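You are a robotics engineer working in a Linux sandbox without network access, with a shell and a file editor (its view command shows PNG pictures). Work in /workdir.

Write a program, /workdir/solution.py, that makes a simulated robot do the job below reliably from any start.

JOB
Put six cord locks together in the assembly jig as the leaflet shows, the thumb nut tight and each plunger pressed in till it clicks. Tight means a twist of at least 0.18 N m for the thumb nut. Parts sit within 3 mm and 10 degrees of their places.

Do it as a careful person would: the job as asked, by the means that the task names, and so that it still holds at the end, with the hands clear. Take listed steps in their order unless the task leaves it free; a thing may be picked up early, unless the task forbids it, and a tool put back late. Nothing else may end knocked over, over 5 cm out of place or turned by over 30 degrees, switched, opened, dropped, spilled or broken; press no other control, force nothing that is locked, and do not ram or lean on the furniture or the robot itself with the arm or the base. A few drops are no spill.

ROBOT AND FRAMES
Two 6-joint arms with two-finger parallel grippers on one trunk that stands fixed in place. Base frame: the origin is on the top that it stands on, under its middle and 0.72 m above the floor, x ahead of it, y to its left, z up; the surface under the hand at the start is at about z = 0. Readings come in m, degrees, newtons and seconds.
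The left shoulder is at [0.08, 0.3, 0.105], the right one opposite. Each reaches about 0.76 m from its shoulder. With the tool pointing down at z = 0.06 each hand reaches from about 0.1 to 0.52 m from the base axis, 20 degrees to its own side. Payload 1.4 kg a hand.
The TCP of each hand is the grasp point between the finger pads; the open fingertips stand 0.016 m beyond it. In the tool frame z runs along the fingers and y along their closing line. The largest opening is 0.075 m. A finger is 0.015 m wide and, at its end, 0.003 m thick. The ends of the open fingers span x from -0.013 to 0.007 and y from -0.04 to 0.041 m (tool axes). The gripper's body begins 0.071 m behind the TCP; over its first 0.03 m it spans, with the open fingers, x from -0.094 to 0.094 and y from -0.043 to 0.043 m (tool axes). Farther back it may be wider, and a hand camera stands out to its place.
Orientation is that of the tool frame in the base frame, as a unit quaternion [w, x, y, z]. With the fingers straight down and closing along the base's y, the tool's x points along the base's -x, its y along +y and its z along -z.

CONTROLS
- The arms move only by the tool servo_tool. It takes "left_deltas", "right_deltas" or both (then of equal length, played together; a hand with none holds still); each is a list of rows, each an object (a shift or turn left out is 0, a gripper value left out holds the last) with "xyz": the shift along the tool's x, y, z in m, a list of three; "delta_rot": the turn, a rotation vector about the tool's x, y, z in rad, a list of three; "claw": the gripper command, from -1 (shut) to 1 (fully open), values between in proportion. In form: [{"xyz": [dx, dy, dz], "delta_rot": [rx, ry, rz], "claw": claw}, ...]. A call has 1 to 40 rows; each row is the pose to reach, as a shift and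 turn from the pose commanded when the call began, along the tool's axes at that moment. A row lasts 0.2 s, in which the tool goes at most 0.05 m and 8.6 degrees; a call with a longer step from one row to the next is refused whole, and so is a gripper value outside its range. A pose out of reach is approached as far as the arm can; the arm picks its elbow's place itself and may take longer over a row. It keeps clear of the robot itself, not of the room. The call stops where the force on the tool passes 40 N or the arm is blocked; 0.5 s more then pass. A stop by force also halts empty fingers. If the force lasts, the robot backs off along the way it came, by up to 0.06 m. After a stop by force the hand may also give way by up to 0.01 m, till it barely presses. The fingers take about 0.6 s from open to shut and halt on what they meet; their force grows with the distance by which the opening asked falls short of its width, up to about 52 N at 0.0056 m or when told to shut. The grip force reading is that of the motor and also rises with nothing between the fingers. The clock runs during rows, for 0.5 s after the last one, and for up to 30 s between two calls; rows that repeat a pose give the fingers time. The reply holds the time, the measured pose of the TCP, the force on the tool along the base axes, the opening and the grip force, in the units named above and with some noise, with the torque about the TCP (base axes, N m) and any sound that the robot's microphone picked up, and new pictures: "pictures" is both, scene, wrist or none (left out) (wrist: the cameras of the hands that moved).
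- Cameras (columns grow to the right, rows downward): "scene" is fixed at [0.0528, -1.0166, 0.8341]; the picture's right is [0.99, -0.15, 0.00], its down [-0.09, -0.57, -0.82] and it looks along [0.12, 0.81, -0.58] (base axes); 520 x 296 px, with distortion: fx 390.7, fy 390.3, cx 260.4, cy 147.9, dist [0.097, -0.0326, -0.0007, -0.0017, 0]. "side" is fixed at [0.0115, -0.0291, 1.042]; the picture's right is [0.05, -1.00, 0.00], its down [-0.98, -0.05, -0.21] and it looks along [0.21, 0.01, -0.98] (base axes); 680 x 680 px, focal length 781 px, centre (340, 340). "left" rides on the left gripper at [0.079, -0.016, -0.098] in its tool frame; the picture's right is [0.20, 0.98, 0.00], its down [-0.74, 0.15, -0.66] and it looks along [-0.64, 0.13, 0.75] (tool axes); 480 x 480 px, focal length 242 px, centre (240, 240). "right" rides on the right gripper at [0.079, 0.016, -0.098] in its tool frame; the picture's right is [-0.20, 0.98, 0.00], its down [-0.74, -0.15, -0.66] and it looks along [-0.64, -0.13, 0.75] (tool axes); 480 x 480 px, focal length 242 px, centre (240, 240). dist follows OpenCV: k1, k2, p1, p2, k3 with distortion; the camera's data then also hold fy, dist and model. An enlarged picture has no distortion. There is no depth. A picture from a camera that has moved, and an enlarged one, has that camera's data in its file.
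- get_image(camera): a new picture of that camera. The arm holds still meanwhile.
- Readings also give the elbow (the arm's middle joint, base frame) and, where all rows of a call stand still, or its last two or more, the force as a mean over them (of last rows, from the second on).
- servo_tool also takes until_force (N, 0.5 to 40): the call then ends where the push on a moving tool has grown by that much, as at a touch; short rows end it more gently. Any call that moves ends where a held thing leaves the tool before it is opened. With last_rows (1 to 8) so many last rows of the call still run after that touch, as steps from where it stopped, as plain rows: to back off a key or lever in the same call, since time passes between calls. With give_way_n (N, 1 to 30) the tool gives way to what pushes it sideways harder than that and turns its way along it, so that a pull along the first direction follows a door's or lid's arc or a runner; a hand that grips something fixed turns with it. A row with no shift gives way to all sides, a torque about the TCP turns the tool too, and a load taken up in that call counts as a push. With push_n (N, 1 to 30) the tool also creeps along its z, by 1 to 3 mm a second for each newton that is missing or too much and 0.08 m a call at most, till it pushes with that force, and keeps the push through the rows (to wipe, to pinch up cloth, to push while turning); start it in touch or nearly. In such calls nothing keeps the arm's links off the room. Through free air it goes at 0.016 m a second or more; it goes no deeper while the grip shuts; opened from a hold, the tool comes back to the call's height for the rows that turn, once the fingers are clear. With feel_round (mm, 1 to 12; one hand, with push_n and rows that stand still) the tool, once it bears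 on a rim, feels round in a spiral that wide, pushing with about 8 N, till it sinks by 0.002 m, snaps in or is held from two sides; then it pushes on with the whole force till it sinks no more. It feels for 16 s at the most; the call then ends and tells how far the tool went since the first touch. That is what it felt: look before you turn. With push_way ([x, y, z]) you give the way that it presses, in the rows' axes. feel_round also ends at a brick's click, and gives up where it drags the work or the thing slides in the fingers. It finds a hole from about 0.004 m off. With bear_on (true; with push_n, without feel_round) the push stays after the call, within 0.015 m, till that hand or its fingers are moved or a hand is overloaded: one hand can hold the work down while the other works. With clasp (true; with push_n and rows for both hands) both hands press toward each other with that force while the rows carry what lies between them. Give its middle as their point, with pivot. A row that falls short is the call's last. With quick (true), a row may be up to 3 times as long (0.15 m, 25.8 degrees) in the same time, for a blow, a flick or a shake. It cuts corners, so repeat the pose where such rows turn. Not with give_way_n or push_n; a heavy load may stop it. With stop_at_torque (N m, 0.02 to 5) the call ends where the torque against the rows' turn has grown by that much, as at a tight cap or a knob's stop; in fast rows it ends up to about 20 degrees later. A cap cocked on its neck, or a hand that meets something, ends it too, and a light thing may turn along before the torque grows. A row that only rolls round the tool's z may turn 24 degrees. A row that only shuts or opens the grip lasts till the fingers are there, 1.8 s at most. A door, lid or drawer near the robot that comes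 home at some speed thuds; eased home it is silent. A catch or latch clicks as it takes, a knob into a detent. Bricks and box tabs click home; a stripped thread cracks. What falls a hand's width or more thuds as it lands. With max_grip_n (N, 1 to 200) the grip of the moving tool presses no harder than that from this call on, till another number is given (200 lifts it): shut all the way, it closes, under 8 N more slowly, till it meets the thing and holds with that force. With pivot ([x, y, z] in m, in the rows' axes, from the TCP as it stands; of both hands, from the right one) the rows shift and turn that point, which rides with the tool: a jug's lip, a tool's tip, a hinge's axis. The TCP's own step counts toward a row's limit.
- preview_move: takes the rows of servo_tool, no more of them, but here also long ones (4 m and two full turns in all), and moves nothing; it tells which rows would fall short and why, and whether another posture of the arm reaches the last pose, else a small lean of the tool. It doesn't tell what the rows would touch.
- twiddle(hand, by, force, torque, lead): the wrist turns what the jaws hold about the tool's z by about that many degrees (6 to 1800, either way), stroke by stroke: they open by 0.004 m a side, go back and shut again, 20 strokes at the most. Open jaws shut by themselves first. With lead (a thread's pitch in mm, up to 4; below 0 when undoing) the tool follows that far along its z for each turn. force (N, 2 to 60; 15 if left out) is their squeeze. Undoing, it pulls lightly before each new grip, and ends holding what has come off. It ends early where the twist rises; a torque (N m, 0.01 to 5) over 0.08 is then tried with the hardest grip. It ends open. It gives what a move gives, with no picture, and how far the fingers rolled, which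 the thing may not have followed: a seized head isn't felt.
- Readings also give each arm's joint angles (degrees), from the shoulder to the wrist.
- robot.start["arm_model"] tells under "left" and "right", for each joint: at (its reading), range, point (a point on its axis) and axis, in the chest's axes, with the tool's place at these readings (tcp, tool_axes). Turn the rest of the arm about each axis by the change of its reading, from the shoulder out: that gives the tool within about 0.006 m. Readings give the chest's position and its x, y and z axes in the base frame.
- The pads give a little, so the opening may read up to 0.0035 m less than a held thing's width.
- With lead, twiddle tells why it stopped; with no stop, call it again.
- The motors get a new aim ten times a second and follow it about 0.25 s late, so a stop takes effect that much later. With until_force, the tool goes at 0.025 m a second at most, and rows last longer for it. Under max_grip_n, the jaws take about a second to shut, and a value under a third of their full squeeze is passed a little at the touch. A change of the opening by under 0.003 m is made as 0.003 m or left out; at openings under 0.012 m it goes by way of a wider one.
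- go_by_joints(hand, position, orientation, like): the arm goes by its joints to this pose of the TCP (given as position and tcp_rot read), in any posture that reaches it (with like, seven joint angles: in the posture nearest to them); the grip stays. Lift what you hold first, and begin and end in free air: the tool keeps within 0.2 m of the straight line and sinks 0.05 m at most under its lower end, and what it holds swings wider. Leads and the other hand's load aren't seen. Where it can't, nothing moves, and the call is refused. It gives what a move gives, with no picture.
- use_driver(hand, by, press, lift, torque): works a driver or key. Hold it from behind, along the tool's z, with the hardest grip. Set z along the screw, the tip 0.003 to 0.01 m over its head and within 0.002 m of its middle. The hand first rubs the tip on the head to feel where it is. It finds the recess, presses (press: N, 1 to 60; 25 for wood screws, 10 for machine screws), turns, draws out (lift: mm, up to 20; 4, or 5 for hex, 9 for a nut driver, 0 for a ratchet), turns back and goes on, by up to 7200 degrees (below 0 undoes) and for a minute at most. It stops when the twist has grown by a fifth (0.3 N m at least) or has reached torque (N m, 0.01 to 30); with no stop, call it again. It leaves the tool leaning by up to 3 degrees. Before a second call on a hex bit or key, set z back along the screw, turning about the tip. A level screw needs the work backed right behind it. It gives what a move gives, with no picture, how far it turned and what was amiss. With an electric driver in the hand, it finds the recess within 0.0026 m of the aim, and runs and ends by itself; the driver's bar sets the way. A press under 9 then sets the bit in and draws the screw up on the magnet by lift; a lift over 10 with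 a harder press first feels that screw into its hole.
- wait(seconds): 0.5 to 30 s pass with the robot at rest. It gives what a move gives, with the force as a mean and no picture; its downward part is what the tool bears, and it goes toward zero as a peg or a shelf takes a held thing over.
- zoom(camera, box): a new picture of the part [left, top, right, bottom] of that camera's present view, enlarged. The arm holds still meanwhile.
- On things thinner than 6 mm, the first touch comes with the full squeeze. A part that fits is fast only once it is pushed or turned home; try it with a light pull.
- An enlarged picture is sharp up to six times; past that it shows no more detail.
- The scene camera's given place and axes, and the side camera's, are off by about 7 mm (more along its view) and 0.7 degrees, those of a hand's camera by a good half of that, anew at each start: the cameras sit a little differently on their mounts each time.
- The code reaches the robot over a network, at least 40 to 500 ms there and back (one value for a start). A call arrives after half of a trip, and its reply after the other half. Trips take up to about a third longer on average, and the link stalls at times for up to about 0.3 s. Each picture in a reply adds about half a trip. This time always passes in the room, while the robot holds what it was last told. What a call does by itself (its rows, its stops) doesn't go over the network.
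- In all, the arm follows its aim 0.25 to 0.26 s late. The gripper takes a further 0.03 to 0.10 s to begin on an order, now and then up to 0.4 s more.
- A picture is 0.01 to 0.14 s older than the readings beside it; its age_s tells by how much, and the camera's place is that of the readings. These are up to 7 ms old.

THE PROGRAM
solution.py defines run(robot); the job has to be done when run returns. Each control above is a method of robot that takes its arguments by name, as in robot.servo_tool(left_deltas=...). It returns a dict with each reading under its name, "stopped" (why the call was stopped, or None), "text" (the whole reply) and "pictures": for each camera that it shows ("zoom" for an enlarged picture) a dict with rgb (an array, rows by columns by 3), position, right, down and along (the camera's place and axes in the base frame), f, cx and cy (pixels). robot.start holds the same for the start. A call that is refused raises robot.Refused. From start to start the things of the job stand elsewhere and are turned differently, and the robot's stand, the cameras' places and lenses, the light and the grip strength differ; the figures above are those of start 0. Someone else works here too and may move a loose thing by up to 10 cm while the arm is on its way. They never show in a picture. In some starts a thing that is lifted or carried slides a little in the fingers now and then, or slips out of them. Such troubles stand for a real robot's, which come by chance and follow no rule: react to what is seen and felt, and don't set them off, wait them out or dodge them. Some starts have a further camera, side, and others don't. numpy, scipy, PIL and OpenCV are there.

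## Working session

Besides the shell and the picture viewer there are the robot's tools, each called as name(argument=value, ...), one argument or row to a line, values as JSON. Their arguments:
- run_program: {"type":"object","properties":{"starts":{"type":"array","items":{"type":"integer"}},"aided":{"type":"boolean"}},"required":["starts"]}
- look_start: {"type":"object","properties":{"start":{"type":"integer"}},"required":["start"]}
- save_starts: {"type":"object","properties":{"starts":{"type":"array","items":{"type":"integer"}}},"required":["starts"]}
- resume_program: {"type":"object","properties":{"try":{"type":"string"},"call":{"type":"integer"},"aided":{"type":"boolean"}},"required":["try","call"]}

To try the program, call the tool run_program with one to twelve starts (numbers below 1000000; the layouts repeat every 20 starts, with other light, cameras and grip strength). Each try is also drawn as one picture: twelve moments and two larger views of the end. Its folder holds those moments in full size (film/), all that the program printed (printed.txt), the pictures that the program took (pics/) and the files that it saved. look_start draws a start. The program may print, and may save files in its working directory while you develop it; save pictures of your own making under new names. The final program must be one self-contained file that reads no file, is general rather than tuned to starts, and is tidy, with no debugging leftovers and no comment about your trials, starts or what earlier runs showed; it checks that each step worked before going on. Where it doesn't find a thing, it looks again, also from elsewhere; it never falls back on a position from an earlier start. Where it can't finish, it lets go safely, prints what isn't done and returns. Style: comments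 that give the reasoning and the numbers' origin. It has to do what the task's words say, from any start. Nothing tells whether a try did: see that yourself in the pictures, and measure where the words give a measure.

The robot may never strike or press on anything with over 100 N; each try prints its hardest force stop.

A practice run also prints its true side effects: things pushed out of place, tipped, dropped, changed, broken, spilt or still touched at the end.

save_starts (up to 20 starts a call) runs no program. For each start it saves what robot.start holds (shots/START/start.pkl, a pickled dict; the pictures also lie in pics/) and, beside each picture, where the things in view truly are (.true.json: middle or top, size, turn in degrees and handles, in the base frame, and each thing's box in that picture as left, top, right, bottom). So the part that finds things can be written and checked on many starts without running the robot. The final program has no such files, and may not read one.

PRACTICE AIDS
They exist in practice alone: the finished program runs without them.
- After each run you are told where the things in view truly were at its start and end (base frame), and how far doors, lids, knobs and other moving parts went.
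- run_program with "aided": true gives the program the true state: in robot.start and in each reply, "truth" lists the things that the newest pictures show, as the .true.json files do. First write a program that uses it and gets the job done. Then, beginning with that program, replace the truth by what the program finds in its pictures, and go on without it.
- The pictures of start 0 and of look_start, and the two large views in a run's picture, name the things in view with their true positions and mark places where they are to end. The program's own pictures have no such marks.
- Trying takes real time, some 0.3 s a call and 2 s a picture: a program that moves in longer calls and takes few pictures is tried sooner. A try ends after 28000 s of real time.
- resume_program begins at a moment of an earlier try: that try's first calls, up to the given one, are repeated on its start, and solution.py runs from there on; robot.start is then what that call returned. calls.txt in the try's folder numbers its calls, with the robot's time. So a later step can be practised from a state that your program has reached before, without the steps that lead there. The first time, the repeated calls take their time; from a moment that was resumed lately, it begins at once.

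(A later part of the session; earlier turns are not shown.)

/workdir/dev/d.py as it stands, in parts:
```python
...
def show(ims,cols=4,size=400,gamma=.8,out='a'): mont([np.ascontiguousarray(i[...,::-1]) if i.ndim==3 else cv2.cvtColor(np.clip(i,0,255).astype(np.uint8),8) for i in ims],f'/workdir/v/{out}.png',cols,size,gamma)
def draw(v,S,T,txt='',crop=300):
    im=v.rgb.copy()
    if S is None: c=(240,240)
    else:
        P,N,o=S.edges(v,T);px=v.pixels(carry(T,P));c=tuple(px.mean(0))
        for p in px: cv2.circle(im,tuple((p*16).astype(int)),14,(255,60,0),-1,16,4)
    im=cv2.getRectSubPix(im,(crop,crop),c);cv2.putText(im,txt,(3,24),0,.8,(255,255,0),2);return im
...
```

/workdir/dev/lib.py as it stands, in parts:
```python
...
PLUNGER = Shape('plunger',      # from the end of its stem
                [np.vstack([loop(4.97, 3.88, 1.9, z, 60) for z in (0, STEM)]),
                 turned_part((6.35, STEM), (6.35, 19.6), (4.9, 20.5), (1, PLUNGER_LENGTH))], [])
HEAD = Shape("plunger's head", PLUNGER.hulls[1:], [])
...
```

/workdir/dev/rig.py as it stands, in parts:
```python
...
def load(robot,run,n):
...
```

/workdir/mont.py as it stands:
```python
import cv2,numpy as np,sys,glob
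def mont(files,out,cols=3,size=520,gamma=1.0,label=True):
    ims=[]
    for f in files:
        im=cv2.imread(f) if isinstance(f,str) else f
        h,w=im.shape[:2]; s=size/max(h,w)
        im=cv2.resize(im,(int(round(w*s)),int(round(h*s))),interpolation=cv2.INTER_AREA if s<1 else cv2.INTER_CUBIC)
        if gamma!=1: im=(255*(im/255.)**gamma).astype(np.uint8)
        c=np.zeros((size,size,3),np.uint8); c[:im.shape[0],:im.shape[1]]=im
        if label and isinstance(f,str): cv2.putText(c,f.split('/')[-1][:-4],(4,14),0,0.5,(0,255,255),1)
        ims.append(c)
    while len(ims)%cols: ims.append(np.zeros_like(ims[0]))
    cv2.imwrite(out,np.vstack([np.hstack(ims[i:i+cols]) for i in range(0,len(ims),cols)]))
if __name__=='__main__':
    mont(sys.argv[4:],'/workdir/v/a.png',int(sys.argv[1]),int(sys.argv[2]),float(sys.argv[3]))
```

```bash
cd /workdir && cat src/i_scene.py src/j_plan.py
```

```text
# ---------------------------------------------------------------------------------------------
# What stands where, and how much room an arm has
# ---------------------------------------------------------------------------------------------

MAST = np.vstack([beads([0, 0, 0], [0, 0, 40], 54), beads([0, 0, 100], [0, 0, 600], 24)])
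SURELY_CLEAR = 18       # of the robot itself, in the scale of body_room
TUBE_HEIGHT = 74        # the sample tubes are 66 mm high, and nothing else near them is higher
LEAFLET_LEAN = .35      # mm back for each mm up; the stands lean a little more than that


def solid(place, half_x, half_y, corner, top):
    """An upright block with round corners, as one row of numbers."""
    return np.r_[origin(place)[:2], yaw_of(place), half_x, half_y, corner, top]


def beside(solids, points):
    """The level distance from each point to each block; negative inside."""
    return level_distance(np.atleast_2d(solids).T, points[..., :1], points[..., 1:2])


def level_distance(blocks, x, y):
    middle_x, middle_y, yaw, half_x, half_y, corner, _ = blocks
    dx, dy = x - middle_x, y - middle_y
    u = abs(dx * np.cos(yaw) + dy * np.sin(yaw)) - half_x + corner
    v = abs(dy * np.cos(yaw) - dx * np.sin(yaw)) - half_y + corner
    return np.hypot(np.maximum(u, 0), np.maximum(v, 0)) + np.minimum(np.maximum(u, v), 0) - corner


def solid_around(points):
    (x, y), size, angle = cv2.minAreaRect(points[:, :2].astype(np.float32))
    half = np.array(size) / 2
    blocks = [solid(flat(x, y, angle * DEG), *half, share * half.min(), points[:, 2].max())
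              for share in (1, .5, 0)]
    return next(block for block in blocks if beside(block, points).max() < .8)


def distance_field(occupied):
    """For each cell of 2 mm, how far it is outside the occupied cells (negative inside)."""
    out, within = (cv2.distanceTransform(m.astype(np.uint8), cv2.DIST_L2, 5) for m in (~occupied, occupied))
    return np.clip(2 * (out - within), -99, 99)


class Part:
    def __init__(self, shape, place):
        self.shape, self.place = shape, place
        self.fitted = False     # sits where the leaflet wants it
        self.failures = 0

    @property
    def place(self):
        return self._place

    @place.setter
    def place(self, place):
        self._place, self.middle = place, carry(place, self.shape.middle)[0]
        self.solids = [solid_around(carry(place, hull)) for hull in self.shape.hulls]


class Scene:
    def __init__(self, fixtures):
        self.fixtures, self.parts = fixtures, []
        self.tubes = self.walls = self.side_wall = None

    @property
    def jig(self):
        return self.fixtures['jig']

    def solids(self, without=()):
        """The jig with its tabs, posts, pins and stud, the trays, the arms' plates, the parts."""
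        rows = [solid(self.fixtures[name], width / 2, long / 2, 0, top)
                for name, (width, long, top) in FIXTURES.items()]
        on_jig = [(0, 10, 10, 10, POST_TOP), (0, 3, 3, 3, STUD_TIP)]
        for end in (-1, 1):
            on_jig += [(128 * end, 6.5, 6.5, 6.5, POST_TOP), (128 * end, 3, 3, 3, PIN_TIP),
                       (150 * end, 12, 10, 0, 5), (150 * end, 5, 5, 5, 8)]
            rows.append(solid(flat(60, 300 * end, 0), 35, 101, 0, 5))
        rows += [solid(self.jig @ shift(y * Y), *rest) for y, *rest in on_jig]
        return np.array(rows + [s for part in self.parts if part not in without for s in part.solids])

    def floor(self, point):
        """The height of what a loose part would rest on there."""
        for name, places, depth in (('jig', POCKETS, SEAT - FOOT_DROP), ('ball tray', TRAY_POCKETS, 5)):
            if length(carry(self.fixtures[name], np.outer(places, Y))[:, :2] - point[:2]).min() < 9:
                return depth
        solids = self.solids([part for part in self.parts if part.shape is not BAR])
        return solids[beside(solids, point) < 0, 6].max(initial=0)

    def off_walls(self, shape, place):
        """A pose that reaches into a fixture's side is a little wrong: this moves it out."""
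        middle, points = carry(place, shape.middle), carry(place, shape.points)
        for block in self.solids([part for part in self.parts if part.shape is not BAR]):
            depth = -beside(block, points[points[:, 2] < block[6] - 1]).min(initial=0)
            if 0 < depth < 3 and beside(block, middle) > 0:
                way = beside(block, middle + np.eye(3)) - beside(block, middle - np.eye(3))
                place = shift(depth * unit(way[:, 0])) @ place
        return place

    def map_tall_things(self, views):
        """What hides the mat from every view, at the bench and 50 mm above it, is that high."""
        points = map_points(2, 0)
        unknown = (beside(self.solids(), points).min(-1) > 2) & (points[..., 0] > 60)
        feet, heads = ((unknown & (least_unlike_mat(views, points + z * Z) > .1)).astype(np.uint8)
                       for z in (2, 50))
        # Wide patches that run off the far side of the map are the leaflets' stands.
        wide = cv2.morphologyEx(feet, cv2.MORPH_OPEN, np.ones((17, 17)))
        _, labels = cv2.connectedComponents(wide)
        walls = np.isin(labels, labels[:, -1][labels[:, -1] > 0])
        self.walls = distance_field(np.logical_or.accumulate(walls, axis=1))
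        heads &= cv2.dilate(feet & (self.walls > 4), disc(8)) & (self.walls > 4)
        tall = cv2.morphologyEx(heads, cv2.MORPH_OPEN, disc(6)) | wide & (self.walls > 4)
        # Green and clear things stand among them too, so the gaps between them count as taken.
        self.tubes = distance_field(cv2.morphologyEx(tall, cv2.MORPH_CLOSE, disc(30)) > 0)
        # On the left the mat ends at a wall, which may run 3 degrees askew.
        x, y = np.meshgrid(np.arange(100, 451, 50.), np.arange(400, 900, 2.))
        beyond = (least_unlike_mat(views, np.dstack([x, y, 0 * x])) > .1).astype(np.uint8)
        self.side_wall = np.percentile(y[cv2.erode(beyond, np.ones((21, 1))).argmax(0), 0], 75) - 20 - 10

    def off_tall_things(self, points):
        cells = (points[..., :2] - MAP_CORNER) / 2
        mapped = sample(np.minimum(self.tubes, self.walls), cells, cv2.BORDER_REPLICATE)
        return np.minimum(mapped, self.side_wall - points[..., 1])

    def free_spots(self, solids, feet):
        """A dozen well separated places with the most bare bench around them, in easy reach."""
        points = map_points(10, 0).reshape(-1, 3)
        out = np.min([length(points - foot) for foot in feet], 0)
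        points = points[(out > 170) & (out < 420) & (points[:, 0] > 110) & (abs(points[:, 1]) < 420)]
        free = np.min([beside(solids, points).min(1), self.off_tall_things(points) - 30,
                       length(points) - 100], 0)
        spots = []
        while len(spots) < 12 and free.max() > 18:
            spots.append(points[free.argmax()])
            free[length(points - spots[-1]) < 85] = 0
        return np.array(spots)

    def room(self, balls, solids):
        """How far each set of balls stays off everything. Heights are surer than level places,
        and touching a top does no harm, so a gap above something counts threefold."""
        x, y, z, radius = balls.reshape(-1, 4).T.astype(np.float32, order='C')
        low = z - radius

        def off(field, x):
            cells = (np.stack([x, y], -1) - MAP_CORNER) / 2
            return sample(field, cells, cv2.BORDER_REPLICATE) - radius - 4

        tubes = np.maximum(off(self.tubes, x), low - TUBE_HEIGHT)
        gaps = np.min([tubes, off(self.walls, x - LEAFLET_LEAN * z), self.side_wall - y - radius,
                       6 * (low - radius / 6)], 0)
        near = np.flatnonzero(low < solids[:, 6].max() + 5)
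        blocks = solids.astype(np.float32)[:, :, None]
        span = np.hypot(blocks[:, 3], blocks[:, 4]) + 15 + radius[near]
        block, ball = np.nonzero((low[near] < blocks[:, 6] + 5) & (abs(x[near] - blocks[:, 0]) < span)
                                 & (abs(y[near] - blocks[:, 1]) < span))
        blocks, ball = blocks[block, :, 0].T, near[ball]
        level, above = level_distance(blocks, x[ball], y[ball]), z[ball] - blocks[6]
        gap = np.hypot(np.maximum(level, 0), np.maximum(above, 0)) + np.minimum(np.maximum(level, above), 0)
        np.minimum.at(gaps, ball, np.maximum(gap - radius[ball], 3 * (above - radius[ball])))
        return np.minimum(gaps.reshape(balls.shape[:-1]).min(-1), 15)


def least_unlike_mat(views, points):
    """For each point, the least that any view there differs from the mat, by its colour or by being
    far darker than a shadow; 1 if unseen."""
    least = np.ones(points.shape[:-1], np.float32)
    for view in views:
        near = length(points - origin(view.camera)) < 420
        red, blue, light = view.tints()
        darkness = ramp(cv2.morphologyEx(light, cv2.MORPH_CLOSE, np.ones((41, 41))) - light, .5, 4)
        likeness = np.maximum(1 - np.hypot(red, blue) - darkness, .1) * view.open_part(3)
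        least[near] = np.minimum(least[near], 1 - sample(likeness, view.pixels(points[near])))
    return least


def arm_balls(arm, joints):
    """The palm, the camera's stalk, the wrist with the forearm, and the upper arm with its foot."""
    links = [arm.foot @ link for link in link_poses(joints)]
    tool = links[5] @ TOOL_AT_ZERO
    return (moved(tool, np.vstack([palm(), [-20, 0, -20, 30]])), moved(tool, camera_stalk(arm.side)),
            np.concatenate([moved(links[3], WRIST), moved(links[2], FOREARM)], -2),
            np.concatenate([moved(links[0], UPPER_ARM[:2]), moved(links[1], UPPER_ARM[2:])], -2))


def body_room(arm, joints):
    """Room to the robot itself. preview_move shows that the robot keeps its palm up to 50 mm off
    its upper arm and 20 mm off the mast; the gaps are scaled so that 10 is mostly enough."""
    hand, camera, forearm, upper_arm = arm_balls(arm, joints)
    other = np.vstack(arm_balls(arm, PARKED * arm.mirror)) * [1, -1, 1, 1]
    moving = np.concatenate([hand[..., ::2, :], camera[..., -1:, :], forearm], -2)
    room = np.min([(separation(hand, upper_arm) - 10) / 4, separation(camera, upper_arm) + 3,
                   separation(moving, MAST) / 2.5, separation(moving, other[::2]) - 25], 0)
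    for refused in arm.refused:
        room[(room <= SURELY_CLEAR) & (abs(joints - refused).max(-1) < 12 * DEG)] = 0
    for bump in arm.bumps:
        room[abs(joints - bump)[..., :3].max(-1) < 4 * DEG] = 0
    return room
# ---------------------------------------------------------------------------------------------
# Planning: ways, viewpoints, grasps
# ---------------------------------------------------------------------------------------------

NO_LOAD = np.zeros((0, 4))


def arm_room(scene, solids, arm, joints, gap, load=NO_LOAD):
    """The room that the whole arm and its load have in each posture; -99 where it is out of reach."""
    room = np.full(len(joints), -99.)
    possible = joint_room(joints) > 2 * DEG
    if possible.any():
        joints = joints[possible]
        hand = np.vstack([fingers(gap), palm(), camera_stalk(arm.side), load])
        balls = np.concatenate([moved(arm.tool_at(joints), hand), arm_balls(arm, joints)[2]], -2)
        room[possible] = np.minimum(scene.room(balls, solids), 2 * body_room(arm, joints) - 10)
    return room


def plan_way(scene, solids, arm, goal, gap, load=NO_LOAD):
    """The lowest clear way to a posture: up by the shoulder, across, and down again.
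    What is carried low doesn't bounce far if it slips."""
    start, ways = np.clip(arm.joints, LOWEST + 2.1 * DEG, HIGHEST - 2.1 * DEG), []
    enough = min(10, arm_room(scene, solids, arm, np.array([start, goal]), gap, load).min() - 1)
    drawn_in = np.r_[(start[0] + goal[0]) / 2, PARKED[1:5], (start[5] + goal[5]) / 2]
    for detour, lift in itertools.product(([], [drawn_in], [PARKED * arm.mirror]), (0, 3, 6, 10, 15, 22)):
        rise = np.eye(6)[1] * -lift * DEG
        stops = [start] + ([start + rise] + detour + [goal + rise] if lift else detour) + [goal]
        way = np.vstack([joint_steps(a, b) for a, b in zip(stops, stops[1:])])
        fine = np.linspace(way[:-1], way[1:], 4, endpoint=False).reshape(-1, 6)
        room = arm_room(scene, solids, arm, fine, gap, load).min()
        if room < enough:
            ways.append((room, way))
        elif arm.allows(way):
            return way
    for room, way in sorted(ways, key=lambda entry: -entry[0]):
        if room > 2 and arm.allows(way):
            return way
    raise Trouble(f'the {arm.hand} arm has no clear way')


def sight_cost(scene, cameras, point, side):
    """How poor a view of a point is: far, with things between, or not from the side that is asked
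    for (a direction; None for any steep one)."""
    rays = origin(cameras) - point
    slant = np.arccos(unit(rays) @ (Z if side is None else side)) / DEG
    cost = length(rays) / 30 + (np.maximum(slant - 15, 0) / 5 if side is None else slant / 3)
    line = point + unit(rays)[:, None] * np.r_[0:30:3, 30:100:8][:, None]
    solids = scene.solids()
    solids = solids[beside(solids, point) > 0]
    line = np.concatenate([line, np.ones(line.shape[:-1] + (1,))], -1)
    return cost + 8 * ramp(scene.room(line, solids), 6, -2)


def plan_look(scene, arms, point, side):
    """The arm and posture for a close and open view of a point."""
    yaw, lean, pitch, ahead, below = grid(np.arange(0, 360, 20) * DEG, np.array([0, 15, 30]) * DEG,
                                          [0, -25 * DEG], [45, 0], [62, 85, 112])
    choices = []
    for arm in arms:
        outward = unit(np.cross(point - origin(arm.foot), Z))
        tools = (shift(point) @ turn(outward, lean) @ turn(Z, yaw) @ turn(Y, pitch) @ TOOL_DOWN
                 @ shift(-np.c_[ahead, 0 * ahead, below]))
        joints = arm.joints_for(tools)
        cost = sight_cost(scene, tools @ arm.mount(), point, side) + abs(joints - arm.joints).max(1)
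        choices += [(c, arm, j) for c, j in zip(cost, joints) if joint_room(j) > 3 * DEG]
    solids = scene.solids()
    for _, arm, joints in sorted(choices, key=lambda choice: choice[0]):
        if arm_room(scene, solids, arm, joints[None], WIDEST)[0] >= 10:
            return arm, joints
    raise Trouble('no hand gets a view there')


HOVER = 22          # a hand comes straight down, and leaves straight up, by this much
LEAST_SPARE = 5     # open fingers stand at least this much wider than the part
REGRASP = 6         # what setting a part down on the way costs, in the units of hand_cost


class Grips:
    """Every way to pinch a part: the tool's pose in the part's frame, the width, how poor it is."""

    def __init__(self, shape, rests, *pinches):
        self.rests = rests      # how it may be set down on the way, upright first
        tools, costs = [], []
        for frames, pitches, offsets, depth, cost in pinches:
            # The fingers close along a frame's y and reach past its origin by the depth.
            index, pitch, flip, offset = grid(range(len(frames)), pitches, [0, np.pi], offsets)
            tools.append(np.array(frames)[index] @ turn(Y, pitch * DEG) @ turn(Z, flip) @ TOOL_DOWN
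                         @ shift(np.outer(-offset, X) + (depth - TIP) * Z))
            costs.append(cost + abs(offset - offsets[0]) / 6)
        self.tools, self.costs = np.vstack(tools), np.concatenate(costs)
        self.widths = np.ptp(self.tools[:, :3, 1] @ shape.points.T, axis=1).round()


def spun(height, *spins):
    return [flat(0, 0, spin * DEG, height) for spin in spins]


ALL_ROUND, ALL_SPINS = range(0, 360, 3), range(0, 180, 15)
UPRIGHT, END_TO_END = np.eye(4), turn(X, 90 * DEG)
GRIPS = {
    BALL: Grips(BALL, [UPRIGHT, *turn(X, [90 * DEG, -90 * DEG])],
                (spun(0, 0), range(-24, 25, 3), [0, -3, 3], 0, 0),      # by its flats
                (spun(0, 0), ALL_ROUND, [0, -3, 3], 3, 0),
                (spun(0, 45, 68, 90, 112, 135), ALL_ROUND, [0, -3, 3], 3.5, 2),
                ([END_TO_END], range(0, 360, 15), [0], 4, 2)),
    PLUNGER: Grips(PLUNGER, [UPRIGHT, *turn(Y, [84 * DEG, -84 * DEG]), *turn(X, [79 * DEG, -79 * DEG])],
                   (spun(16.7, 0, 90), ALL_ROUND, [0, -3.5, 3.5], 3, 0),    # by its head
                   (spun(16.7, 30, 60, 120, 150), [0], [0], 3, 2),
                   ([shift(10.6 * Z) @ END_TO_END], range(0, 360, 15), [0], 3, 4)),
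    SPRING: Grips(SPRING, [UPRIGHT, *turn(Y, [90 * DEG, -90 * DEG])],
                  (spun(3.2, *ALL_SPINS), range(-30, 31, 6), [2, -2], 1.8, 0),
                  (spun(3, 0) + spun(0, 0), ALL_ROUND, [0, -4.5, 4.5], 1.6, 1),
                  ([END_TO_END], range(0, 360, 15), [0], 2, 4)),
    NUT: Grips(NUT, [UPRIGHT, *turn(Y, [90 * DEG, -90 * DEG])],
               (spun(11, *ALL_SPINS), range(-24, 25, 6), [0], 4, 0),
               (spun(11, 0, 90), ALL_ROUND, [0], 4, 1)),
    BAR: Grips(BAR, [UPRIGHT], *[([flat(0, y, 90 * DEG, -4)], range(-24, 25, 6), [0], 3.5, abs(y) / 8)
                                 for y in range(-45, 46, 15)])}

# One pick and one release. 'last' tells that the release is the part's place in the jig.
Move = namedtuple('Move', 'cost arm grip width release last')


def headroom(tools):
    """How far the hand could sink before the fingertips are 1.2 mm, or its body 5 mm, off the bench."""
    balls = np.vstack([fingers(20), palm(), camera_stalk(1), camera_stalk(-1)])
    return (tools[:, 2, :3] @ balls[:, :3].T - 7 / 6 * balls[:, 3]).min(1) + tools[:, 2, 3] - 1


def hand_cost(scene, solids, arm, tools, widths):
    """How awkward it is to pick or release in these poses; infinite where it can't be done."""
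    costs = np.full(len(tools), np.inf)
    down = np.flatnonzero(tools[:, 2, 2] < -.5)
    down = down[headroom(tools[down]) > -.5]
    for width in np.unique(widths[down]):
        some = down[widths[down] == width]
        joints = arm.joints_for(tools[some])
        slack = np.minimum(joint_room(joints), joint_room(arm.joints_for(shift(HOVER * Z) @ tools[some])))
        some, joints, slack = (values[slack > 3 * DEG] for values in (some, joints, slack))
        room = np.minimum(arm_room(scene, solids, arm, joints, width + LEAST_SPARE),
                          scene.room(moved(tools[some], fingers(width)), solids) + 1)
        costs[some] = np.where(room > .5, 12 / np.maximum(room, .5) + 10 * DEG / slack, np.inf)
    return costs


def gentle_releases(shape, rest, grips):
    """How to set a part down at the origin with each grip: its pose when let go, and the cost.
    Where the hand would meet the bench, the part is left leaning a little, or a little above it."""
    leans = np.array([0, -5, 5, -10, 10, -15, 15])
    places, costs = [], []
    for lean in leans:
        turns = pose((rest @ grips @ turn(Y, lean * DEG) @ inverse(grips))[:, :3, :3])
        place = laid_down(shape, turns, np.zeros(3), .3)
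        drop = np.maximum(.5 - headroom(place @ grips), 0)
        places.append(shift(np.outer(drop, Z)) @ place)
        costs.append((lean / 7) ** 2 + (drop / 1.5) ** 2 + 100 * abs((rest @ grips)[:, 2, 1]) ** 2)
    best = np.argmin(costs, 0), np.arange(len(grips))
    return np.array(places)[best], np.array(costs)[best]


class Transfer:
    """Plans how one part gets to its place, if need be by way of free spots on the bench."""

    def __init__(self, scene, arms, part, goals, luck):
        self.scene, self.arms, self.part, self.luck = scene, arms, part, luck
        self.solids, self.grips = scene.solids([part]), GRIPS[part.shape]
        self.spots = scene.free_spots(self.solids, [origin(arm.foot) for arm in arms])
        self.endings = {arm: self.best_endings(arm, goals) for arm in arms}

    def cost(self, arm, places, chosen):
        tools = places @ self.grips.tools[chosen]
        costs = hand_cost(self.scene, self.solids, arm, tools, self.grips.widths[chosen])
        # After failures the choice is shaken up, so that the same thing isn't tried for ever.
        return costs + 1 + tools[:, 2, 2] + self.part.failures * self.luck.random(len(costs))

    def best_endings(self, arm, goals):
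        """For each grip, the best of the goals (pairs of pose and cost) and what it costs."""
        shape, slant = self.part.shape, 180 - tilt_of(self.grips.tools) / DEG
        costs = np.full((len(goals), len(slant)), np.inf)
        for row, (goal, cost) in zip(costs, goals):
            # Closing across the jig, the camera looks along it and sees both its long rims.
            askew = abs(self.grips.tools[:, :3, 1] @ goal[:3, :3].T @ self.scene.jig[:3, 1])
            chosen = np.flatnonzero((slant < (1 if shape is NUT else 25))
                                    & (askew < (.3 if shape in (NUT, SPRING) else 2)))
            row[chosen] = cost + self.cost(arm, goal, chosen) + (slant / 6 + 3 * askew)[chosen]
        return np.array([goal for goal, _ in goals])[costs.argmin(0)], costs.min(0)

    def direct_moves(self, place):
        grips = self.grips
        for arm, (goals, endings) in self.endings.items():
            chosen = np.flatnonzero(np.isfinite(endings))
            costs = self.cost(arm, place, chosen) + grips.costs[chosen] + endings[chosen]
            if np.isfinite(costs).any():
                k = chosen[costs.argmin()]
                yield Move(costs.min(), arm, grips.tools[k], grips.widths[k], goals[k], True)

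    def staging_moves(self, place, rests):
        """Moves that set the part down elsewhere, each with the pose it will come to rest in."""
        grips, shape = self.grips, self.part.shape
        spot, yaw = grid(range(len(self.spots)), np.arange(0, 360, 30) * DEG)
        stages = flat(*self.spots[spot, :2].T, yaw)
        for arm in self.arms:
            picks = self.cost(arm, place, slice(None)) + grips.costs
            chosen = np.flatnonzero(np.isfinite(picks))
            for rest in rests if len(chosen) else ():
                releases, costs = gentle_releases(shape, rest, grips.tools[chosen])
                costs += picks[chosen]
                for k in [k for k in np.argsort(costs)[:4] if costs[k] < 30]:
                    totals = (costs[k] + self.cost(arm, stages @ releases[k], np.full(len(stages), chosen[k]))
                              + length(origin(stages) - origin(place)) / 400)
                    for n in np.flatnonzero(np.isfinite(totals)):
                        yield (Move(totals[n] + REGRASP, arm, grips.tools[chosen[k]], grips.widths[chosen[k]],
                                    stages[n] @ releases[k], False),
                               stages[n] @ laid_down(shape, rest[None], np.zeros(3), 0)[0])

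    def first_moves(self, place, stops):
        """Moves that begin a way with so many stops, each with the cost of the whole way."""
        if stops == 0:
            return list(self.direct_moves(place))
        options = self.staging_moves(place, self.grips.rests[:1] if stops == 1 else self.grips.rests)
        moves, tried = [], []
        for move, resting in sorted(options, key=lambda option: option[0].cost):
            if not any(np.allclose(resting, other, atol=.6) for other in tried):
                tried.append(resting)
                if onward := [later.cost for later in self.first_moves(resting, stops - 1)]:
                    moves.append(move._replace(cost=move.cost + min(onward)))
            if len(moves) == 4 or len(tried) == 40 // stops:
                break
        return moves

    def plan(self):
        moves = []
        for stops in range(3):
            moves += self.first_moves(self.part.place, stops)
            if any(move.cost < 16 * (stops + 1) for move in moves):
                break
        if not moves:       # from a free spot, lying as it does now or anyhow, it may be easier
            rests = [pose(self.part.place[:3, :3]), *self.grips.rests]
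            moves = [move for move, _ in self.staging_moves(self.part.place, rests)]
        if not moves:
            raise Trouble(f'no hand can get at the {self.part.shape.name}')
        return min(moves, key=lambda move: move.cost)
```

run_program(
  starts=[201,202,203,204],
  aided=true,
)

```text
start 201: the program ran to its end; ended at 1552 s after 922 calls; force stops 7, the hardest at 45 N; side effects: none; picture: runs/032_start201/film.png
truly, at the start (base frame, m): keeper bar middle [0.389, 0.211, 0.006], turned -93.0 degrees; cord lock ball middle [0.259, 0.164, 0.01], turned 113.0 degrees; small spring middle [0.34, 0.144, 0.005], turned 58.0 degrees; cord lock ball middle [0.229, 0.436, 0.01], turned -37.0 degrees; cord lock ball middle [0.419, -0.084, 0.01], turned 97.0 degrees; cord lock ball middle [0.201, 0.306, 0.01], turned -63.0 degrees; cord lock ball middle [0.414, 0.012, 0.01], turned -132.0 degrees; small spring middle [0.447, 0.176, 0.005], turned 165.0 degrees; cord lock ball middle [0.409, -0.031, 0.01], turned -67.0 degrees; thumb nut middle [0.232, -0.116, 0.008], turned -80.0 degrees; loose plunger middle [0.317, -0.202, 0.006], turned 110.0 degrees; loose plunger middle [0.44, -0.144, 0.006], turned 19.0 degrees; loose plunger middle [0.129, 0.041, 0.006], turned -63.0 degrees; loose plunger middle [0.306, 0.084, 0.006], turned -178.0 degrees; loose plunger middle [0.449, -0.211, 0.006], turned -87.0 degrees; loose plunger middle [0.152, -0.141, 0.006], turned 11.0 degrees
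truly, at the end (base frame, m): keeper bar middle [0.22, 0.072, 0.024], turned 90.0 degrees; cord lock ball middle [0.22, 0.145, 0.019], turned 90.0 degrees; small spring middle [0.221, 0.147, 0.016], turned -46.0 degrees; cord lock ball middle [0.22, 0.113, 0.019], turned -90.0 degrees; cord lock ball middle [0.22, -0.033, 0.019], turned 90.0 degrees; cord lock ball middle [0.22, 0.177, 0.019], turned -91.0 degrees; cord lock ball middle [0.22, -0.001, 0.019], turned -91.0 degrees; cord lock ball middle [0.22, 0.031, 0.019], turned -90.0 degrees; thumb nut middle [0.22, 0.072, 0.038], turned -101.0 degrees; loose plunger middle [0.317, -0.202, 0.006], turned 110.0 degrees; loose plunger middle [0.44, -0.144, 0.006], turned 19.0 degrees; loose plunger middle [0.129, 0.041, 0.006], turned -63.0 degrees; loose plunger middle [0.22, 0.177, 0.032], turned 89.0 degrees; loose plunger middle [0.449, -0.211, 0.006], turned -87.0 degrees; loose plunger middle [0.152, -0.141, 0.006], turned 11.0 degrees; ball board middle [0.31, 0.208, 0.005], turned -90.0 degrees
ABORT SystemError('time cap')
troubles 10 real 1378 cpu 73 MB 381

start 202: the program ran to its end; ended at 1338 s after 779 calls; force stops 0; side effects: none; picture: runs/032_start202/film.png
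truly, at the start (base frame, m): keeper bar middle [0.462, 0.114, 0.006], turned -96.0 degrees; cord lock ball middle [0.331, 0.308, 0.01], turned -6.0 degrees; small spring middle [0.499, -0.184, 0.005], turned 24.0 degrees; cord lock ball middle [0.419, 0.317, 0.01], turned -26.0 degrees; cord lock ball middle [0.225, 0.009, 0.01], turned -60.0 degrees; cord lock ball middle [0.312, -0.071, 0.01], turned -101.0 degrees; small spring middle [0.208, -0.094, 0.005], turned -77.0 degrees; cord lock ball middle [0.177, 0.234, 0.01], turned -104.0 degrees; small spring middle [0.479, -0.088, 0.005], turned 140.0 degrees; cord lock ball middle [0.22, 0.128, 0.01], turned -86.0 degrees; small spring middle [0.433, -0.046, 0.005], turned 15.0 degrees; thumb nut middle [0.129, -0.107, 0.008], turned 111.0 degrees; loose plunger middle [0.335, 0.027, 0.006], turned 1.0 degrees; loose plunger middle [0.259, -0.225, 0.006], turned 145.0 degrees; loose plunger middle [0.127, -0.168, 0.006], turned -128.0 degrees; loose plunger middle [0.212, -0.032, 0.006], turned -7.0 degrees
truly, at the end (base frame, m): keeper bar middle [0.27, 0.022, 0.024], turned 90.0 degrees; cord lock ball middle [0.27, 0.063, 0.019], turned -91.0 degrees; small spring middle [0.269, 0.094, 0.016], turned 18.0 degrees; cord lock ball middle [0.27, 0.127, 0.019], turned -90.0 degrees; small spring middle [0.3, 0.109, 0.005], turned 84.0 degrees; cord lock ball middle [0.27, -0.019, 0.019], turned -91.0 degrees; cord lock ball middle [0.27, -0.083, 0.019], turned -91.0 degrees; small spring middle [0.269, -0.018, 0.016], turned -136.0 degrees; cord lock ball middle [0.27, -0.051, 0.019], turned -90.0 degrees; small spring middle [0.27, 0.065, 0.016], turned 158.0 degrees; cord lock ball middle [0.27,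 0.095, 0.019], turned -90.0 degrees; small spring middle [0.27, -0.05, 0.016], turned -178.0 degrees; thumb nut middle [0.27, 0.022, 0.038], turned -23.0 degrees; loose plunger middle [0.335, 0.027, 0.006], turned 1.0 degrees; loose plunger middle [0.259, -0.225, 0.006], turned 145.0 degrees; loose plunger middle [0.212, -0.032, 0.006], turned -7.0 degrees
ABORT SystemError('time cap')
troubles 10 real 1206 cpu 78 MB 366

start 203: the program ran to its end; ended at 866 s after 589 calls; force stops 0; side effects: none; picture: runs/032_start203/film.png
truly, at the start (base frame, m): keeper bar middle [0.44, 0.148, 0.006], turned -90.0 degrees; cord lock ball middle [0.373, 0.017, 0.01], turned -128.0 degrees; small spring middle [0.193, 0.127, 0.005], turned 90.0 degrees; cord lock ball middle [0.499, 0.163, 0.01], turned 68.0 degrees; small spring middle [0.499, -0.029, 0.005], turned -162.0 degrees; cord lock ball middle [0.324, -0.055, 0.01], turned -90.0 degrees; small spring middle [0.185, 0.176, 0.005], turned 45.0 degrees; cord lock ball middle [0.384, 0.343, 0.01], turned -12.0 degrees; small spring middle [0.316, 0.039, 0.005], turned 45.0 degrees; cord lock ball middle [0.312, 0.079, 0.01], turned -140.0 degrees; small spring middle [0.187, -0.039, 0.005], turned -83.0 degrees; cord lock ball middle [0.231, 0.099, 0.01], turned 46.0 degrees; small spring middle [0.466, -0.178, 0.005], turned -130.0 degrees; thumb nut middle [0.134, -0.199, 0.008], turned 28.0 degrees; loose plunger middle [0.173, 0.027, 0.006], turned -79.0 degrees; loose plunger middle [0.49, -0.096, 0.006], turned 90.0 degrees
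truly, at the end (base frame, m): keeper bar middle [0.44, 0.148, 0.006], turned -90.0 degrees; cord lock ball middle [0.27, 0.128, 0.019], turned 90.0 degrees; small spring middle [0.193, 0.127, 0.005], turned 90.0 degrees; cord lock ball middle [0.314, 0.053, 0.011], turned -73.0 degrees; small spring middle [0.499, -0.029, 0.005], turned -162.0 degrees; cord lock ball middle [0.27, -0.05, 0.019], turned -90.0 degrees; small spring middle [0.185, 0.176, 0.005], turned 45.0 degrees; cord lock ball middle [0.27, -0.018, 0.019], turned -90.0 degrees; small spring middle [0.303, 0.044, 0.005], turned 25.0 degrees; cord lock ball middle [0.27, 0.063, 0.019], turned 90.0 degrees; small spring middle [0.187, -0.039, 0.005], turned -83.0 degrees; cord lock ball middle [0.27, 0.096, 0.019], turned -91.0 degrees; small spring middle [0.466, -0.178, 0.005], turned -130.0 degrees; thumb nut middle [0.134, -0.199, 0.008], turned 28.0 degrees; loose plunger middle [0.173, 0.027, 0.006], turned -79.0 degrees; loose plunger middle [0.453, -0.059, 0.006], turned -176.0 degrees
ABORT SystemError('time cap')
troubles 10 real 575 cpu 69 MB 379

start 204: the program ran to its end; ended at 1945 s after 1273 calls; force stops 0; side effects: none; picture: runs/032_start204/film.png
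truly, at the start (base frame, m): keeper bar middle [0.44, 0.248, 0.006], turned -90.0 degrees; cord lock ball middle [0.393, 0.165, 0.01], turned 54.0 degrees; small spring middle [0.331, -0.087, 0.005], turned -86.0 degrees; cord lock ball middle [0.334, 0.474, 0.01], turned -109.0 degrees; cord lock ball middle [0.307, 0.106, 0.01], turned 22.0 degrees; small spring middle [0.488, 0.085, 0.005], turned -123.0 degrees; cord lock ball middle [0.139, 0.371, 0.01], turned 141.0 degrees; cord lock ball middle [0.436, 0.009, 0.009], turned 88.0 degrees; small spring middle [0.499, 0.128, 0.005], turned 173.0 degrees; cord lock ball middle [0.229, 0.051, 0.01], turned -14.0 degrees; small spring middle [0.485, -0.048, 0.005], turned -88.0 degrees; thumb nut middle [0.465, -0.097, 0.008], turned 13.0 degrees; loose plunger middle [0.219, -0.059, 0.006], turned -73.0 degrees; loose plunger middle [0.165, -0.015, 0.006], turned 38.0 degrees; loose plunger middle [0.1, 0.147, 0.006], turned 109.0 degrees; loose plunger middle [0.492, 0.293, 0.006], turned -68.0 degrees
truly, at the end (base frame, m): keeper bar middle [0.27, 0.122, 0.024], turned 90.0 degrees; cord lock ball middle [0.27, 0.163, 0.019], turned 89.0 degrees; small spring middle [0.27, 0.018, 0.016], turned 16.0 degrees; cord lock ball middle [0.27, 0.195, 0.019], turned 90.0 degrees; cord lock ball middle [0.27, 0.081, 0.019], turned -90.0 degrees; cord lock ball middle [0.27, 0.227, 0.019], turned 90.0 degrees; cord lock ball middle [0.27, 0.017, 0.019], turned 90.0 degrees; small spring middle [0.27, 0.164, 0.026], turned -158.0 degrees; cord lock ball middle [0.27, 0.049, 0.019], turned -89.0 degrees; small spring middle [0.27, 0.048, 0.016], turned 77.0 degrees; thumb nut middle [0.27, 0.123, 0.038], turned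 114.0 degrees; loose plunger middle [0.219, -0.059, 0.006], turned -73.0 degrees; loose plunger middle [0.165, -0.015, 0.006], turned 38.0 degrees; loose plunger middle [0.1, 0.147, 0.006], turned 109.0 degrees; loose plunger middle [0.492, 0.293, 0.006], turned -68.0 degrees; loose plunger middle [0.458, 0.072, 0.006], turned 44.0 degrees
ABORT SystemError('time cap')
troubles 4 real 1767 cpu 161 MB 439
```

```bash
cd /workdir; for s in 201 202 203 204; do echo == $s; grep TROUBLE runs/032_start$s/log.txt; done; cat runs/032_start20*/log.txt | grep " lag " | python3 -c "
import sys,re,numpy as np
v=np.array([[float(x) for x in re.findall(r'-?\d+\.?\d*',l.split('lag')[1])] for l in sys.stdin]);n=np.linalg.norm(v,axis=1);print(len(n),np.percentile(n,[50,75,90,95,99,100]))"
```

```text
== 201
289 TROUBLE the ball isn't where it was
783 TROUBLE the plunger's head isn't to be seen in its place
801 TROUBLE the plunger's head isn't to be seen in its place
818 TROUBLE the plunger's head isn't to be seen in its place
837 TROUBLE the plunger hasn't clicked
855 TROUBLE the plunger's head isn't to be seen in its place
872 TROUBLE the plunger's head isn't to be seen in its place
889 TROUBLE the plunger's head isn't to be seen in its place
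906 TROUBLE the plunger hasn't clicked
922 TROUBLE the plunger's head isn't to be seen in its place
== 202
148 TROUBLE the ball isn't where it was
484 TROUBLE the thumb nut doesn't get tight
557 TROUBLE the spring isn't where it was
563 TROUBLE the spring isn't where it was
733 TROUBLE the spring isn't where it was
751 TROUBLE the spring isn't where it was
761 TROUBLE the spring isn't where it was
767 TROUBLE the spring isn't where it was
773 TROUBLE the spring isn't where it was
779 TROUBLE the spring isn't where it was
== 203
427 TROUBLE the left arm has no clear way
445 TROUBLE the left arm has no clear way
463 TROUBLE the left arm has no clear way
481 TROUBLE the left arm has no clear way
499 TROUBLE the left arm has no clear way
517 TROUBLE the left arm has no clear way
535 TROUBLE the left arm has no clear way
553 TROUBLE the left arm has no clear way
571 TROUBLE the left arm has no clear way
589 TROUBLE the left arm has no clear way
== 204
208 TROUBLE the ball doesn't sit right
380 TROUBLE something is in the way of the right hand
877 TROUBLE the left arm has no clear way
1029 TROUBLE the left arm has no clear way
725 [1.14127122 1.5480956  2.0232683  2.41269919 4.86230082 6.27593818]
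```

```bash
cd /workdir && ./lg 032_start201 735 840 " lag "; cat dev/d.py
```

```text
743 inspect [299.33 400.09 12.47] 0.00 ('plunger', ([300.32, 397.89, 10.6 ]), (0.0), np.float64(0.89))
743 move plunger [300.32 397.89 10.6 ] 3.08 left True [-0. -0. 1.]
745 track 0.89 0.98 [0.16 -0.53 -0.03]
747 track 0.89 0.98 [0.31 -0.42 -0.02]
751 track 0.88 0.95 [-0.82 1.49 0.1 ]
753 track 0.88 0.97 [0.19 0.01 0. ]
753 down [0.24 -0.63 -0.32]
756 hold 11.40 0.98 [0.21 0.3 0.01] [0.41 0.68 0.3 ]
760 hold 11.40 0.95 [-0.01 0.02 -0. ] [0.03 0.11 -0.28]
765 line [-0.69 -0.03 0.16] [-0.14 0.09 -0.31]
767 line [0.19 -0.55 0.02] [0.1 -0.16 -0.06]
768 at [-0.13 0.29 -0.85] [0.5, 0.4, 1.9] None
772 measure 0.41 [-0.02 -0.47 3.33] [0. 0. -0.]
777 press 3 [-0.42 0.91 2.01] [0.5, -1.0, 6.2] False
778 press 5 [-0.01 0.97 2.45] [0.5, 0.1, 9.1] False
779 press 7 [-0.02 1.74 3.14] [-0.2, 1.1, 13.6] False
780 press 9 [-0.09 2.66 4.32] [-0.1, 1.3, 15.8] True
783 measure 0.39 [0.26 -0.54 4.19] [0. 0. -0.]
783 TROUBLE the plunger's head isn't to be seen in its place
789 press 3 [-1.79 0.43 2.42] [1.8, -0.8, 2.8] False
790 press 5 [-0.99 0.31 3.1 ] [1.3, -0.8, 7.2] False
791 press 7 [-0.61 0.85 3.41] [-2.0, 2.3, 9.5] False
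792 press 9 [-0.02 1.11 3.92] [-0.8, 0.6, 16.0] False
793 press 11 [-0.11 1.4 4.34] [-0.8, -0.5, 21.3] False
794 press 13 [1.1 0.63 5.7 ] [-0.3, -1.6, 23.2] False
795 press 15 [1.52 0.5 7. ] [-1.2, -1.5, 24.6] False
796 press 17 [1.71 0.85 8.01] [-1.8, -0.1, 27.7] False
797 press 19 [1.6 1.75 8.41] [-1.8, -1.0, 33.3] False
798 press 21 [1.48 3.04 8.66] [-1.2, -3.6, 38.9] False
801 measure 0.39 [-0.11 -0.67 4.36] [0. 0. -0.]
801 TROUBLE the plunger's head isn't to be seen in its place
806 press 3 [-0.32 0.34 2.55] [-0.7, 0.0, 0.4] False
807 press 5 [-0.01 0.21 3.18] [-0.9, 2.1, 4.5] False
808 press 7 [0.39 0.58 3.57] [-1.9, 2.1, 9.9] False
809 press 9 [0.8 0.31 4.17] [-0.8, -0.4, 16.1] False
810 press 11 [1.18 0.45 4.48] [-0.6, -0.3, 21.0] False
811 press 13 [1.9 -0.11 6.02] [-1.6, -1.7, 24.0] False
812 press 15 [2.63 -0.93 7.25] [-0.7, -1.5, 25.5] False
813 press 17 [2.84 -1.06 7.89] [-1.7, -0.2, 28.5] False
814 press 19 [2.93 -0.86 8.19] [-1.5, -1.1, 33.9] False
815 press 21 [2.82 1.53 4.03] [-2.0, -1.3, 17.8] False
818 measure 0.34 [0.44 -0.55 4.74] [0. 0. -0.]
818 TROUBLE the plunger's head isn't to be seen in its place
825 press 3 [-1.15 0.48 2.74] [-0.5, 0.8, 1.2] False
826 press 5 [-0.75 0.35 3.25] [-1.3, 0.8, 7.2] False
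827 press 7 [0.34 0.5 3.65] [0.1, -0.2, 12.5] False
828 press 9 [0.36 0.29 4.1 ] [0.8, -1.2, 18.9] False
829 press 11 [1.05 0.28 4.96] [-0.7, -1.0, 22.3] False
830 press 13 [1.67 -0.4 6.42] [-0.6, -1.6, 24.0] False
831 press 15 [2.09 -0.8 7.94] [0.9, -0.8, 28.5] False
832 press 17 [2.28 -0.56 8.27] [-1.8, -0.9, 30.8] False
833 press 19 [2.38 -0.1 8.59] [-1.0, -2.5, 33.6] False
834 press 21 [1.28 2.37 4.21] [-2.6, -2.4, 19.9] False
837 measure 0.40 [0.25 -0.54 4.34] [0. -0. -0.]
837 TROUBLE the plunger hasn't clicked
import sys,pickle,glob,time; sys.path[:0]=['/workdir/dev','/workdir']
import lib
from lib import *
from mont import mont
np.set_printoptions(precision=2,suppress=True,linewidth=190)
def survey(n): return pickle.load(open(sorted(glob.glob(f'/workdir/runs/*_start{n}/d.pkl'))[-1],'rb'))
def show(ims,cols=4,size=400,gamma=.8,out='a'): mont([np.ascontiguousarray(i[...,::-1]) if i.ndim==3 else cv2.cvtColor(np.clip(i,0,255).astype(np.uint8),8) for i in ims],f'/workdir/v/{out}.png',cols,size,gamma)
def draw(v,S,T,txt='',crop=300):
    im=v.rgb.copy()
    if S is None: c=(240,240)
    else:
        P,N,o=S.edges(v,T);px=v.pixels(carry(T,P));c=tuple(px.mean(0))
        for p in px: cv2.circle(im,tuple((p*16).astype(int)),14,(255,60,0),-1,16,4)
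    im=cv2.getRectSubPix(im,(crop,crop),c);cv2.putText(im,txt,(3,24),0,.8,(255,255,0),2);return im
def noted(run,pat):
    out=[]
    for f in sorted(glob.glob(f'/workdir/runs/{run}*/v/{pat}*.pkl')):
        v,n,T=pickle.load(open(f,'rb'));out.append((v,{s.name:s for s in GRIPS}.get(n),T))
    return out
def replies(run):
    import re,ast
    out={}
    for l in open(glob.glob(f'/workdir/runs/{run}*/replies.txt')[0]):
        n=int(l.split()[0]);d={'call':l.split(' || ')[0],'extra':[]}
        for f in l.split(' || ',1)[1].strip().split(' | '):
            k,_,v=f.partition(': ')
            try: d[k]=np.array(ast.literal_eval(v))
            except Exception: d['extra'].append(f)
        out[n]=d
    return out
def read(d,h):
    w,x,y,z=d[h+'_tcp_rot'];return pose(Rotation.from_quat([x,y,z,w]).as_matrix(),d[h+'_position']*1000)
SURVEYS=sorted(glob.glob('/workdir/runs/*/s.pkl'))
def cal(f):
    B,views,tips=pickle.load(open(f,'rb'));B.calibration=Calibration(B.arms,views,tips);return B,B.calibration,tips
def overlay(C,v):
    im=v.rgb.copy()
    for (n,size),P,c in zip(FIXTURES.items(),C.fixtures.values(),[(255,0,0),(0,0,255),(255,0,255)]):
        W=carry(P,top_rim(*size)[0]);W=W[v.scale(W)<20]
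        for p in v.pixels(W): cv2.circle(im,tuple((np.clip(p,-99,999)*16).astype(int)),24,c,-1,16,4)
    return im
```

```bash
cd /workdir && cat > dev/t19.py <<'E'
from d import *
ims=[]
for n in ['0760_hold','0772_measure','0783_measure','0801_measure']:
    v,name,T=pickle.load(open(f'/workdir/runs/032_start201/v/{n}.pkl','rb'))
    ims+= [v.rgb.copy(),draw(v,HEAD if 'meas' in n else PLUNGER,T,n,480)]
show(ims[::2]+ims[1::2],4,440,.6)
E
python3 dev/t19.py
```

```text
(no output)
```

View /workdir/v/a.png

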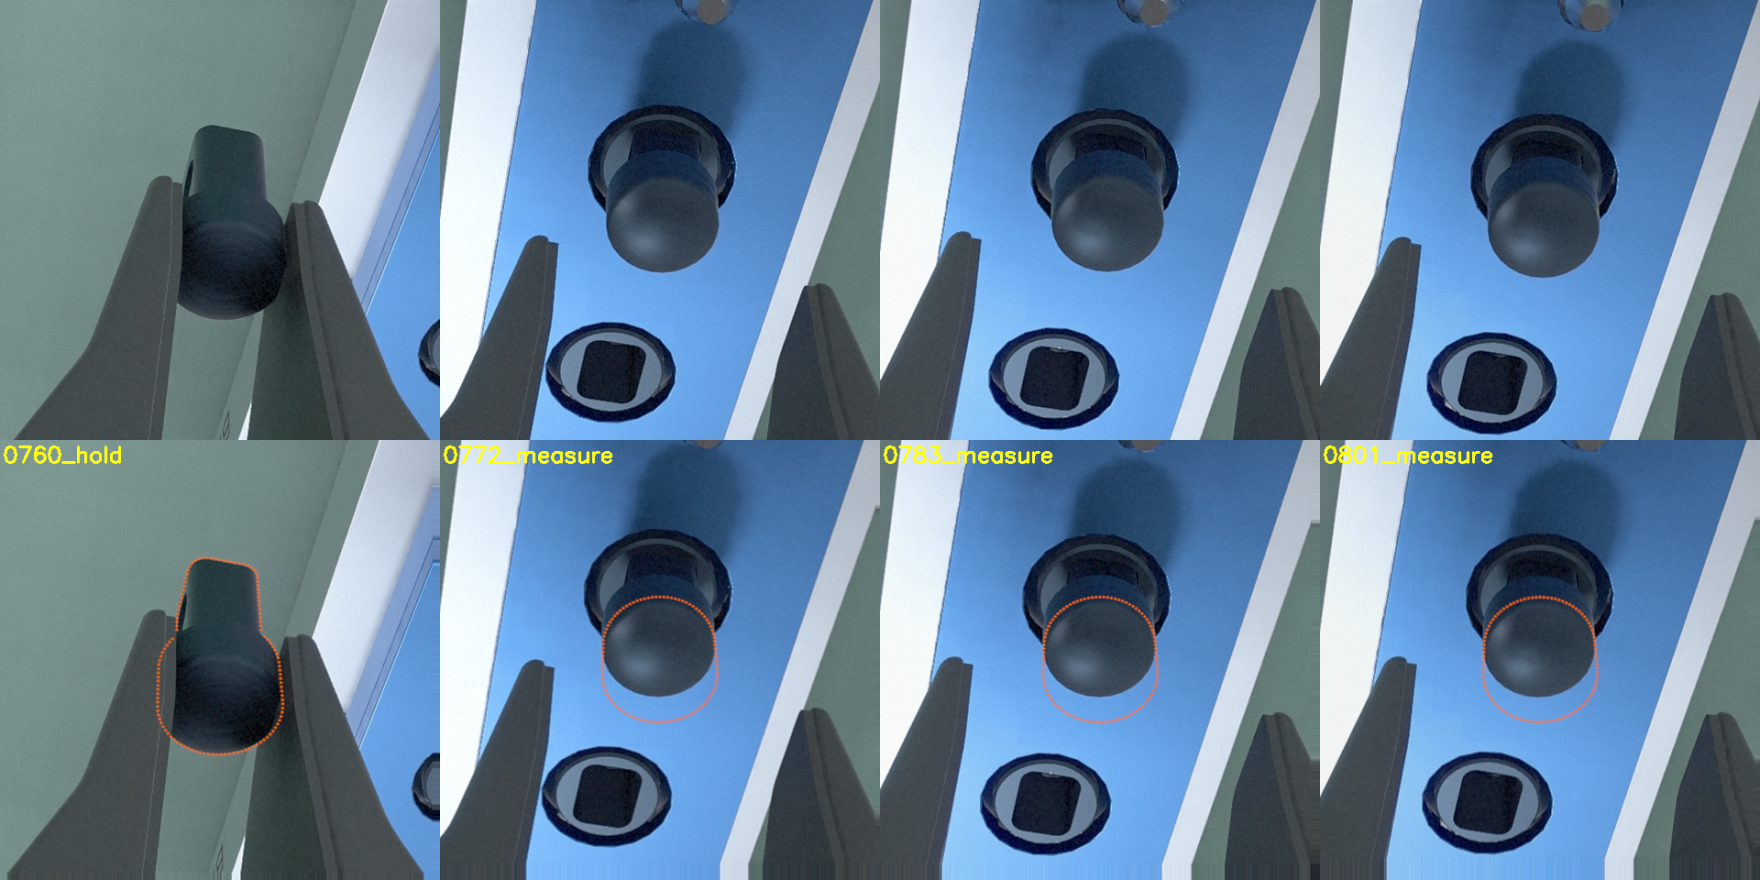

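```bash
cd /workdir && ./lg 032_start202 330 570 " lag \| tight \| line " | head -120; ./lg 032_start202 330 500 " lag " | grep tight | awk '{printf "%s:%s ",$1,$4}'
```

```text
331 track 1 1.00 [-0.57 -1.92 -0.26]
333 track 1 1.00 [0.03 0.4 0.29]
333 down [0.13 -0.01 -0.34]
336 hold 35.90 1.00 [0.8 0.05 -0.22] [0.49 0.1 0.06]
339 hold 35.90 0.99 [-0.12 0.24 0.3 ] [0.3 0.09 -0.06]
343 at [0.86 0.03 -0.58] [-1.0, -0.1, -0.1] None
346 bar 1.00 [-0.23 -0.29 -0.47 0.08 -0.27 0.31]
346 move thumb nut [130.72 -101. 8. ] 3.30 left True [-0. -0. 1.]
350 track 0.95 0.62 [-0.77 -0.63 -0.07]
357 track 0.96 0.74 [0.52 0.35 0.05]
357 down [-0.77 -0.53 -1.08]
360 hold 24.70 0.74 [1.39 0.07 0.11] [-0. 0.01 -0. ]
363 hold 24.70 0.68 [-0.01 0.02 -0. ] [-0.01 -0.01 0. ]
370 hold 24.70 0.78 [0.23 -0.01 0.02] [-0. -0.01 0. ]
370 at [-0.12 0.11 0.02] [3.7, -4.6, 7.2] None
374 measure 0.79 [0.12 0.13 -0.71] [-0. -0. 0.]
381 stroke 0.07 None
382 stroke 0.10 None
388 stroke 0.06 None
389 stroke 0.07 None
394 stroke 0.07 None
395 stroke 0.10 None
400 stroke 0.12 None
401 stroke 0.06 None
408 stroke 0.07 None
409 stroke 0.08 None
415 stroke 0.06 None
416 stroke 0.07 None
421 stroke 0.09 None
422 stroke 0.11 None
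428 stroke 0.05 None
429 stroke 0.06 None
435 stroke 0.04 None
436 stroke 0.06 None
441 stroke 0.19 None
442 stroke 0.12 None
447 stroke 0.19 None
448 stroke 0.08 None
454 stroke 0.11 None
455 stroke 0.01 None
461 stroke 0.12 None
462 stroke 0.03 None
468 stroke 0.13 None
469 stroke 0.01 None
475 stroke 0.19 None
476 stroke 0.04 None
481 stroke 0.15 None
482 stroke 0.04 None
484 TROUBLE the thumb nut doesn't get tight
494 stroke 0.17 None
495 stroke 0.06 None
501 stroke 0.14 None
502 stroke 0.08 None
507 stroke 0.17 None
508 stroke 0.03 None
513 stroke 0.09 None
514 stroke 0.06 None
521 stroke 0.17 None
522 stroke 0.05 None
529 stroke 0.19 None
530 stroke 0.09 None
538 stroke -0.08 stopped in row 2 (left hand): the torque grew by the amount asked; the commanded pose is now the measured one
551 measure 0.71 [-0.17 0.1 -0.05] [0. -0. -0.]
551 move spring [292.81 121.13 5. ] 16.46 left True [0. 0. 1.]
554 track 0.31 0.70 [2.33 -0.87 0.14]
557 inspect [292.81 121.13 5. ] 0.00 ('spring', ([294.12, 120.87, 5. ]), (0.0), 0.7)
557 TROUBLE the spring isn't where it was
557 move spring [294.12 120.87 5. ] 11.51 left True [0. 0. 1.]
560 track 0.34 0.70 [0.39 -1.89 0.01]
563 inspect [294.12 120.87 5. ] 0.00 ('spring', ([294.45, 120.87, 5. ]), (0.0), 0.7)
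563 TROUBLE the spring isn't where it was
563 move spring [432.74 -30.14 5. ] 5.98 right True [0. 0. 1.]
566 track 0.93 0.70 [-1.39 2.4 -0.16]
568 track 0.94 0.70 [0. 0. 0.]
484:thumb 
```

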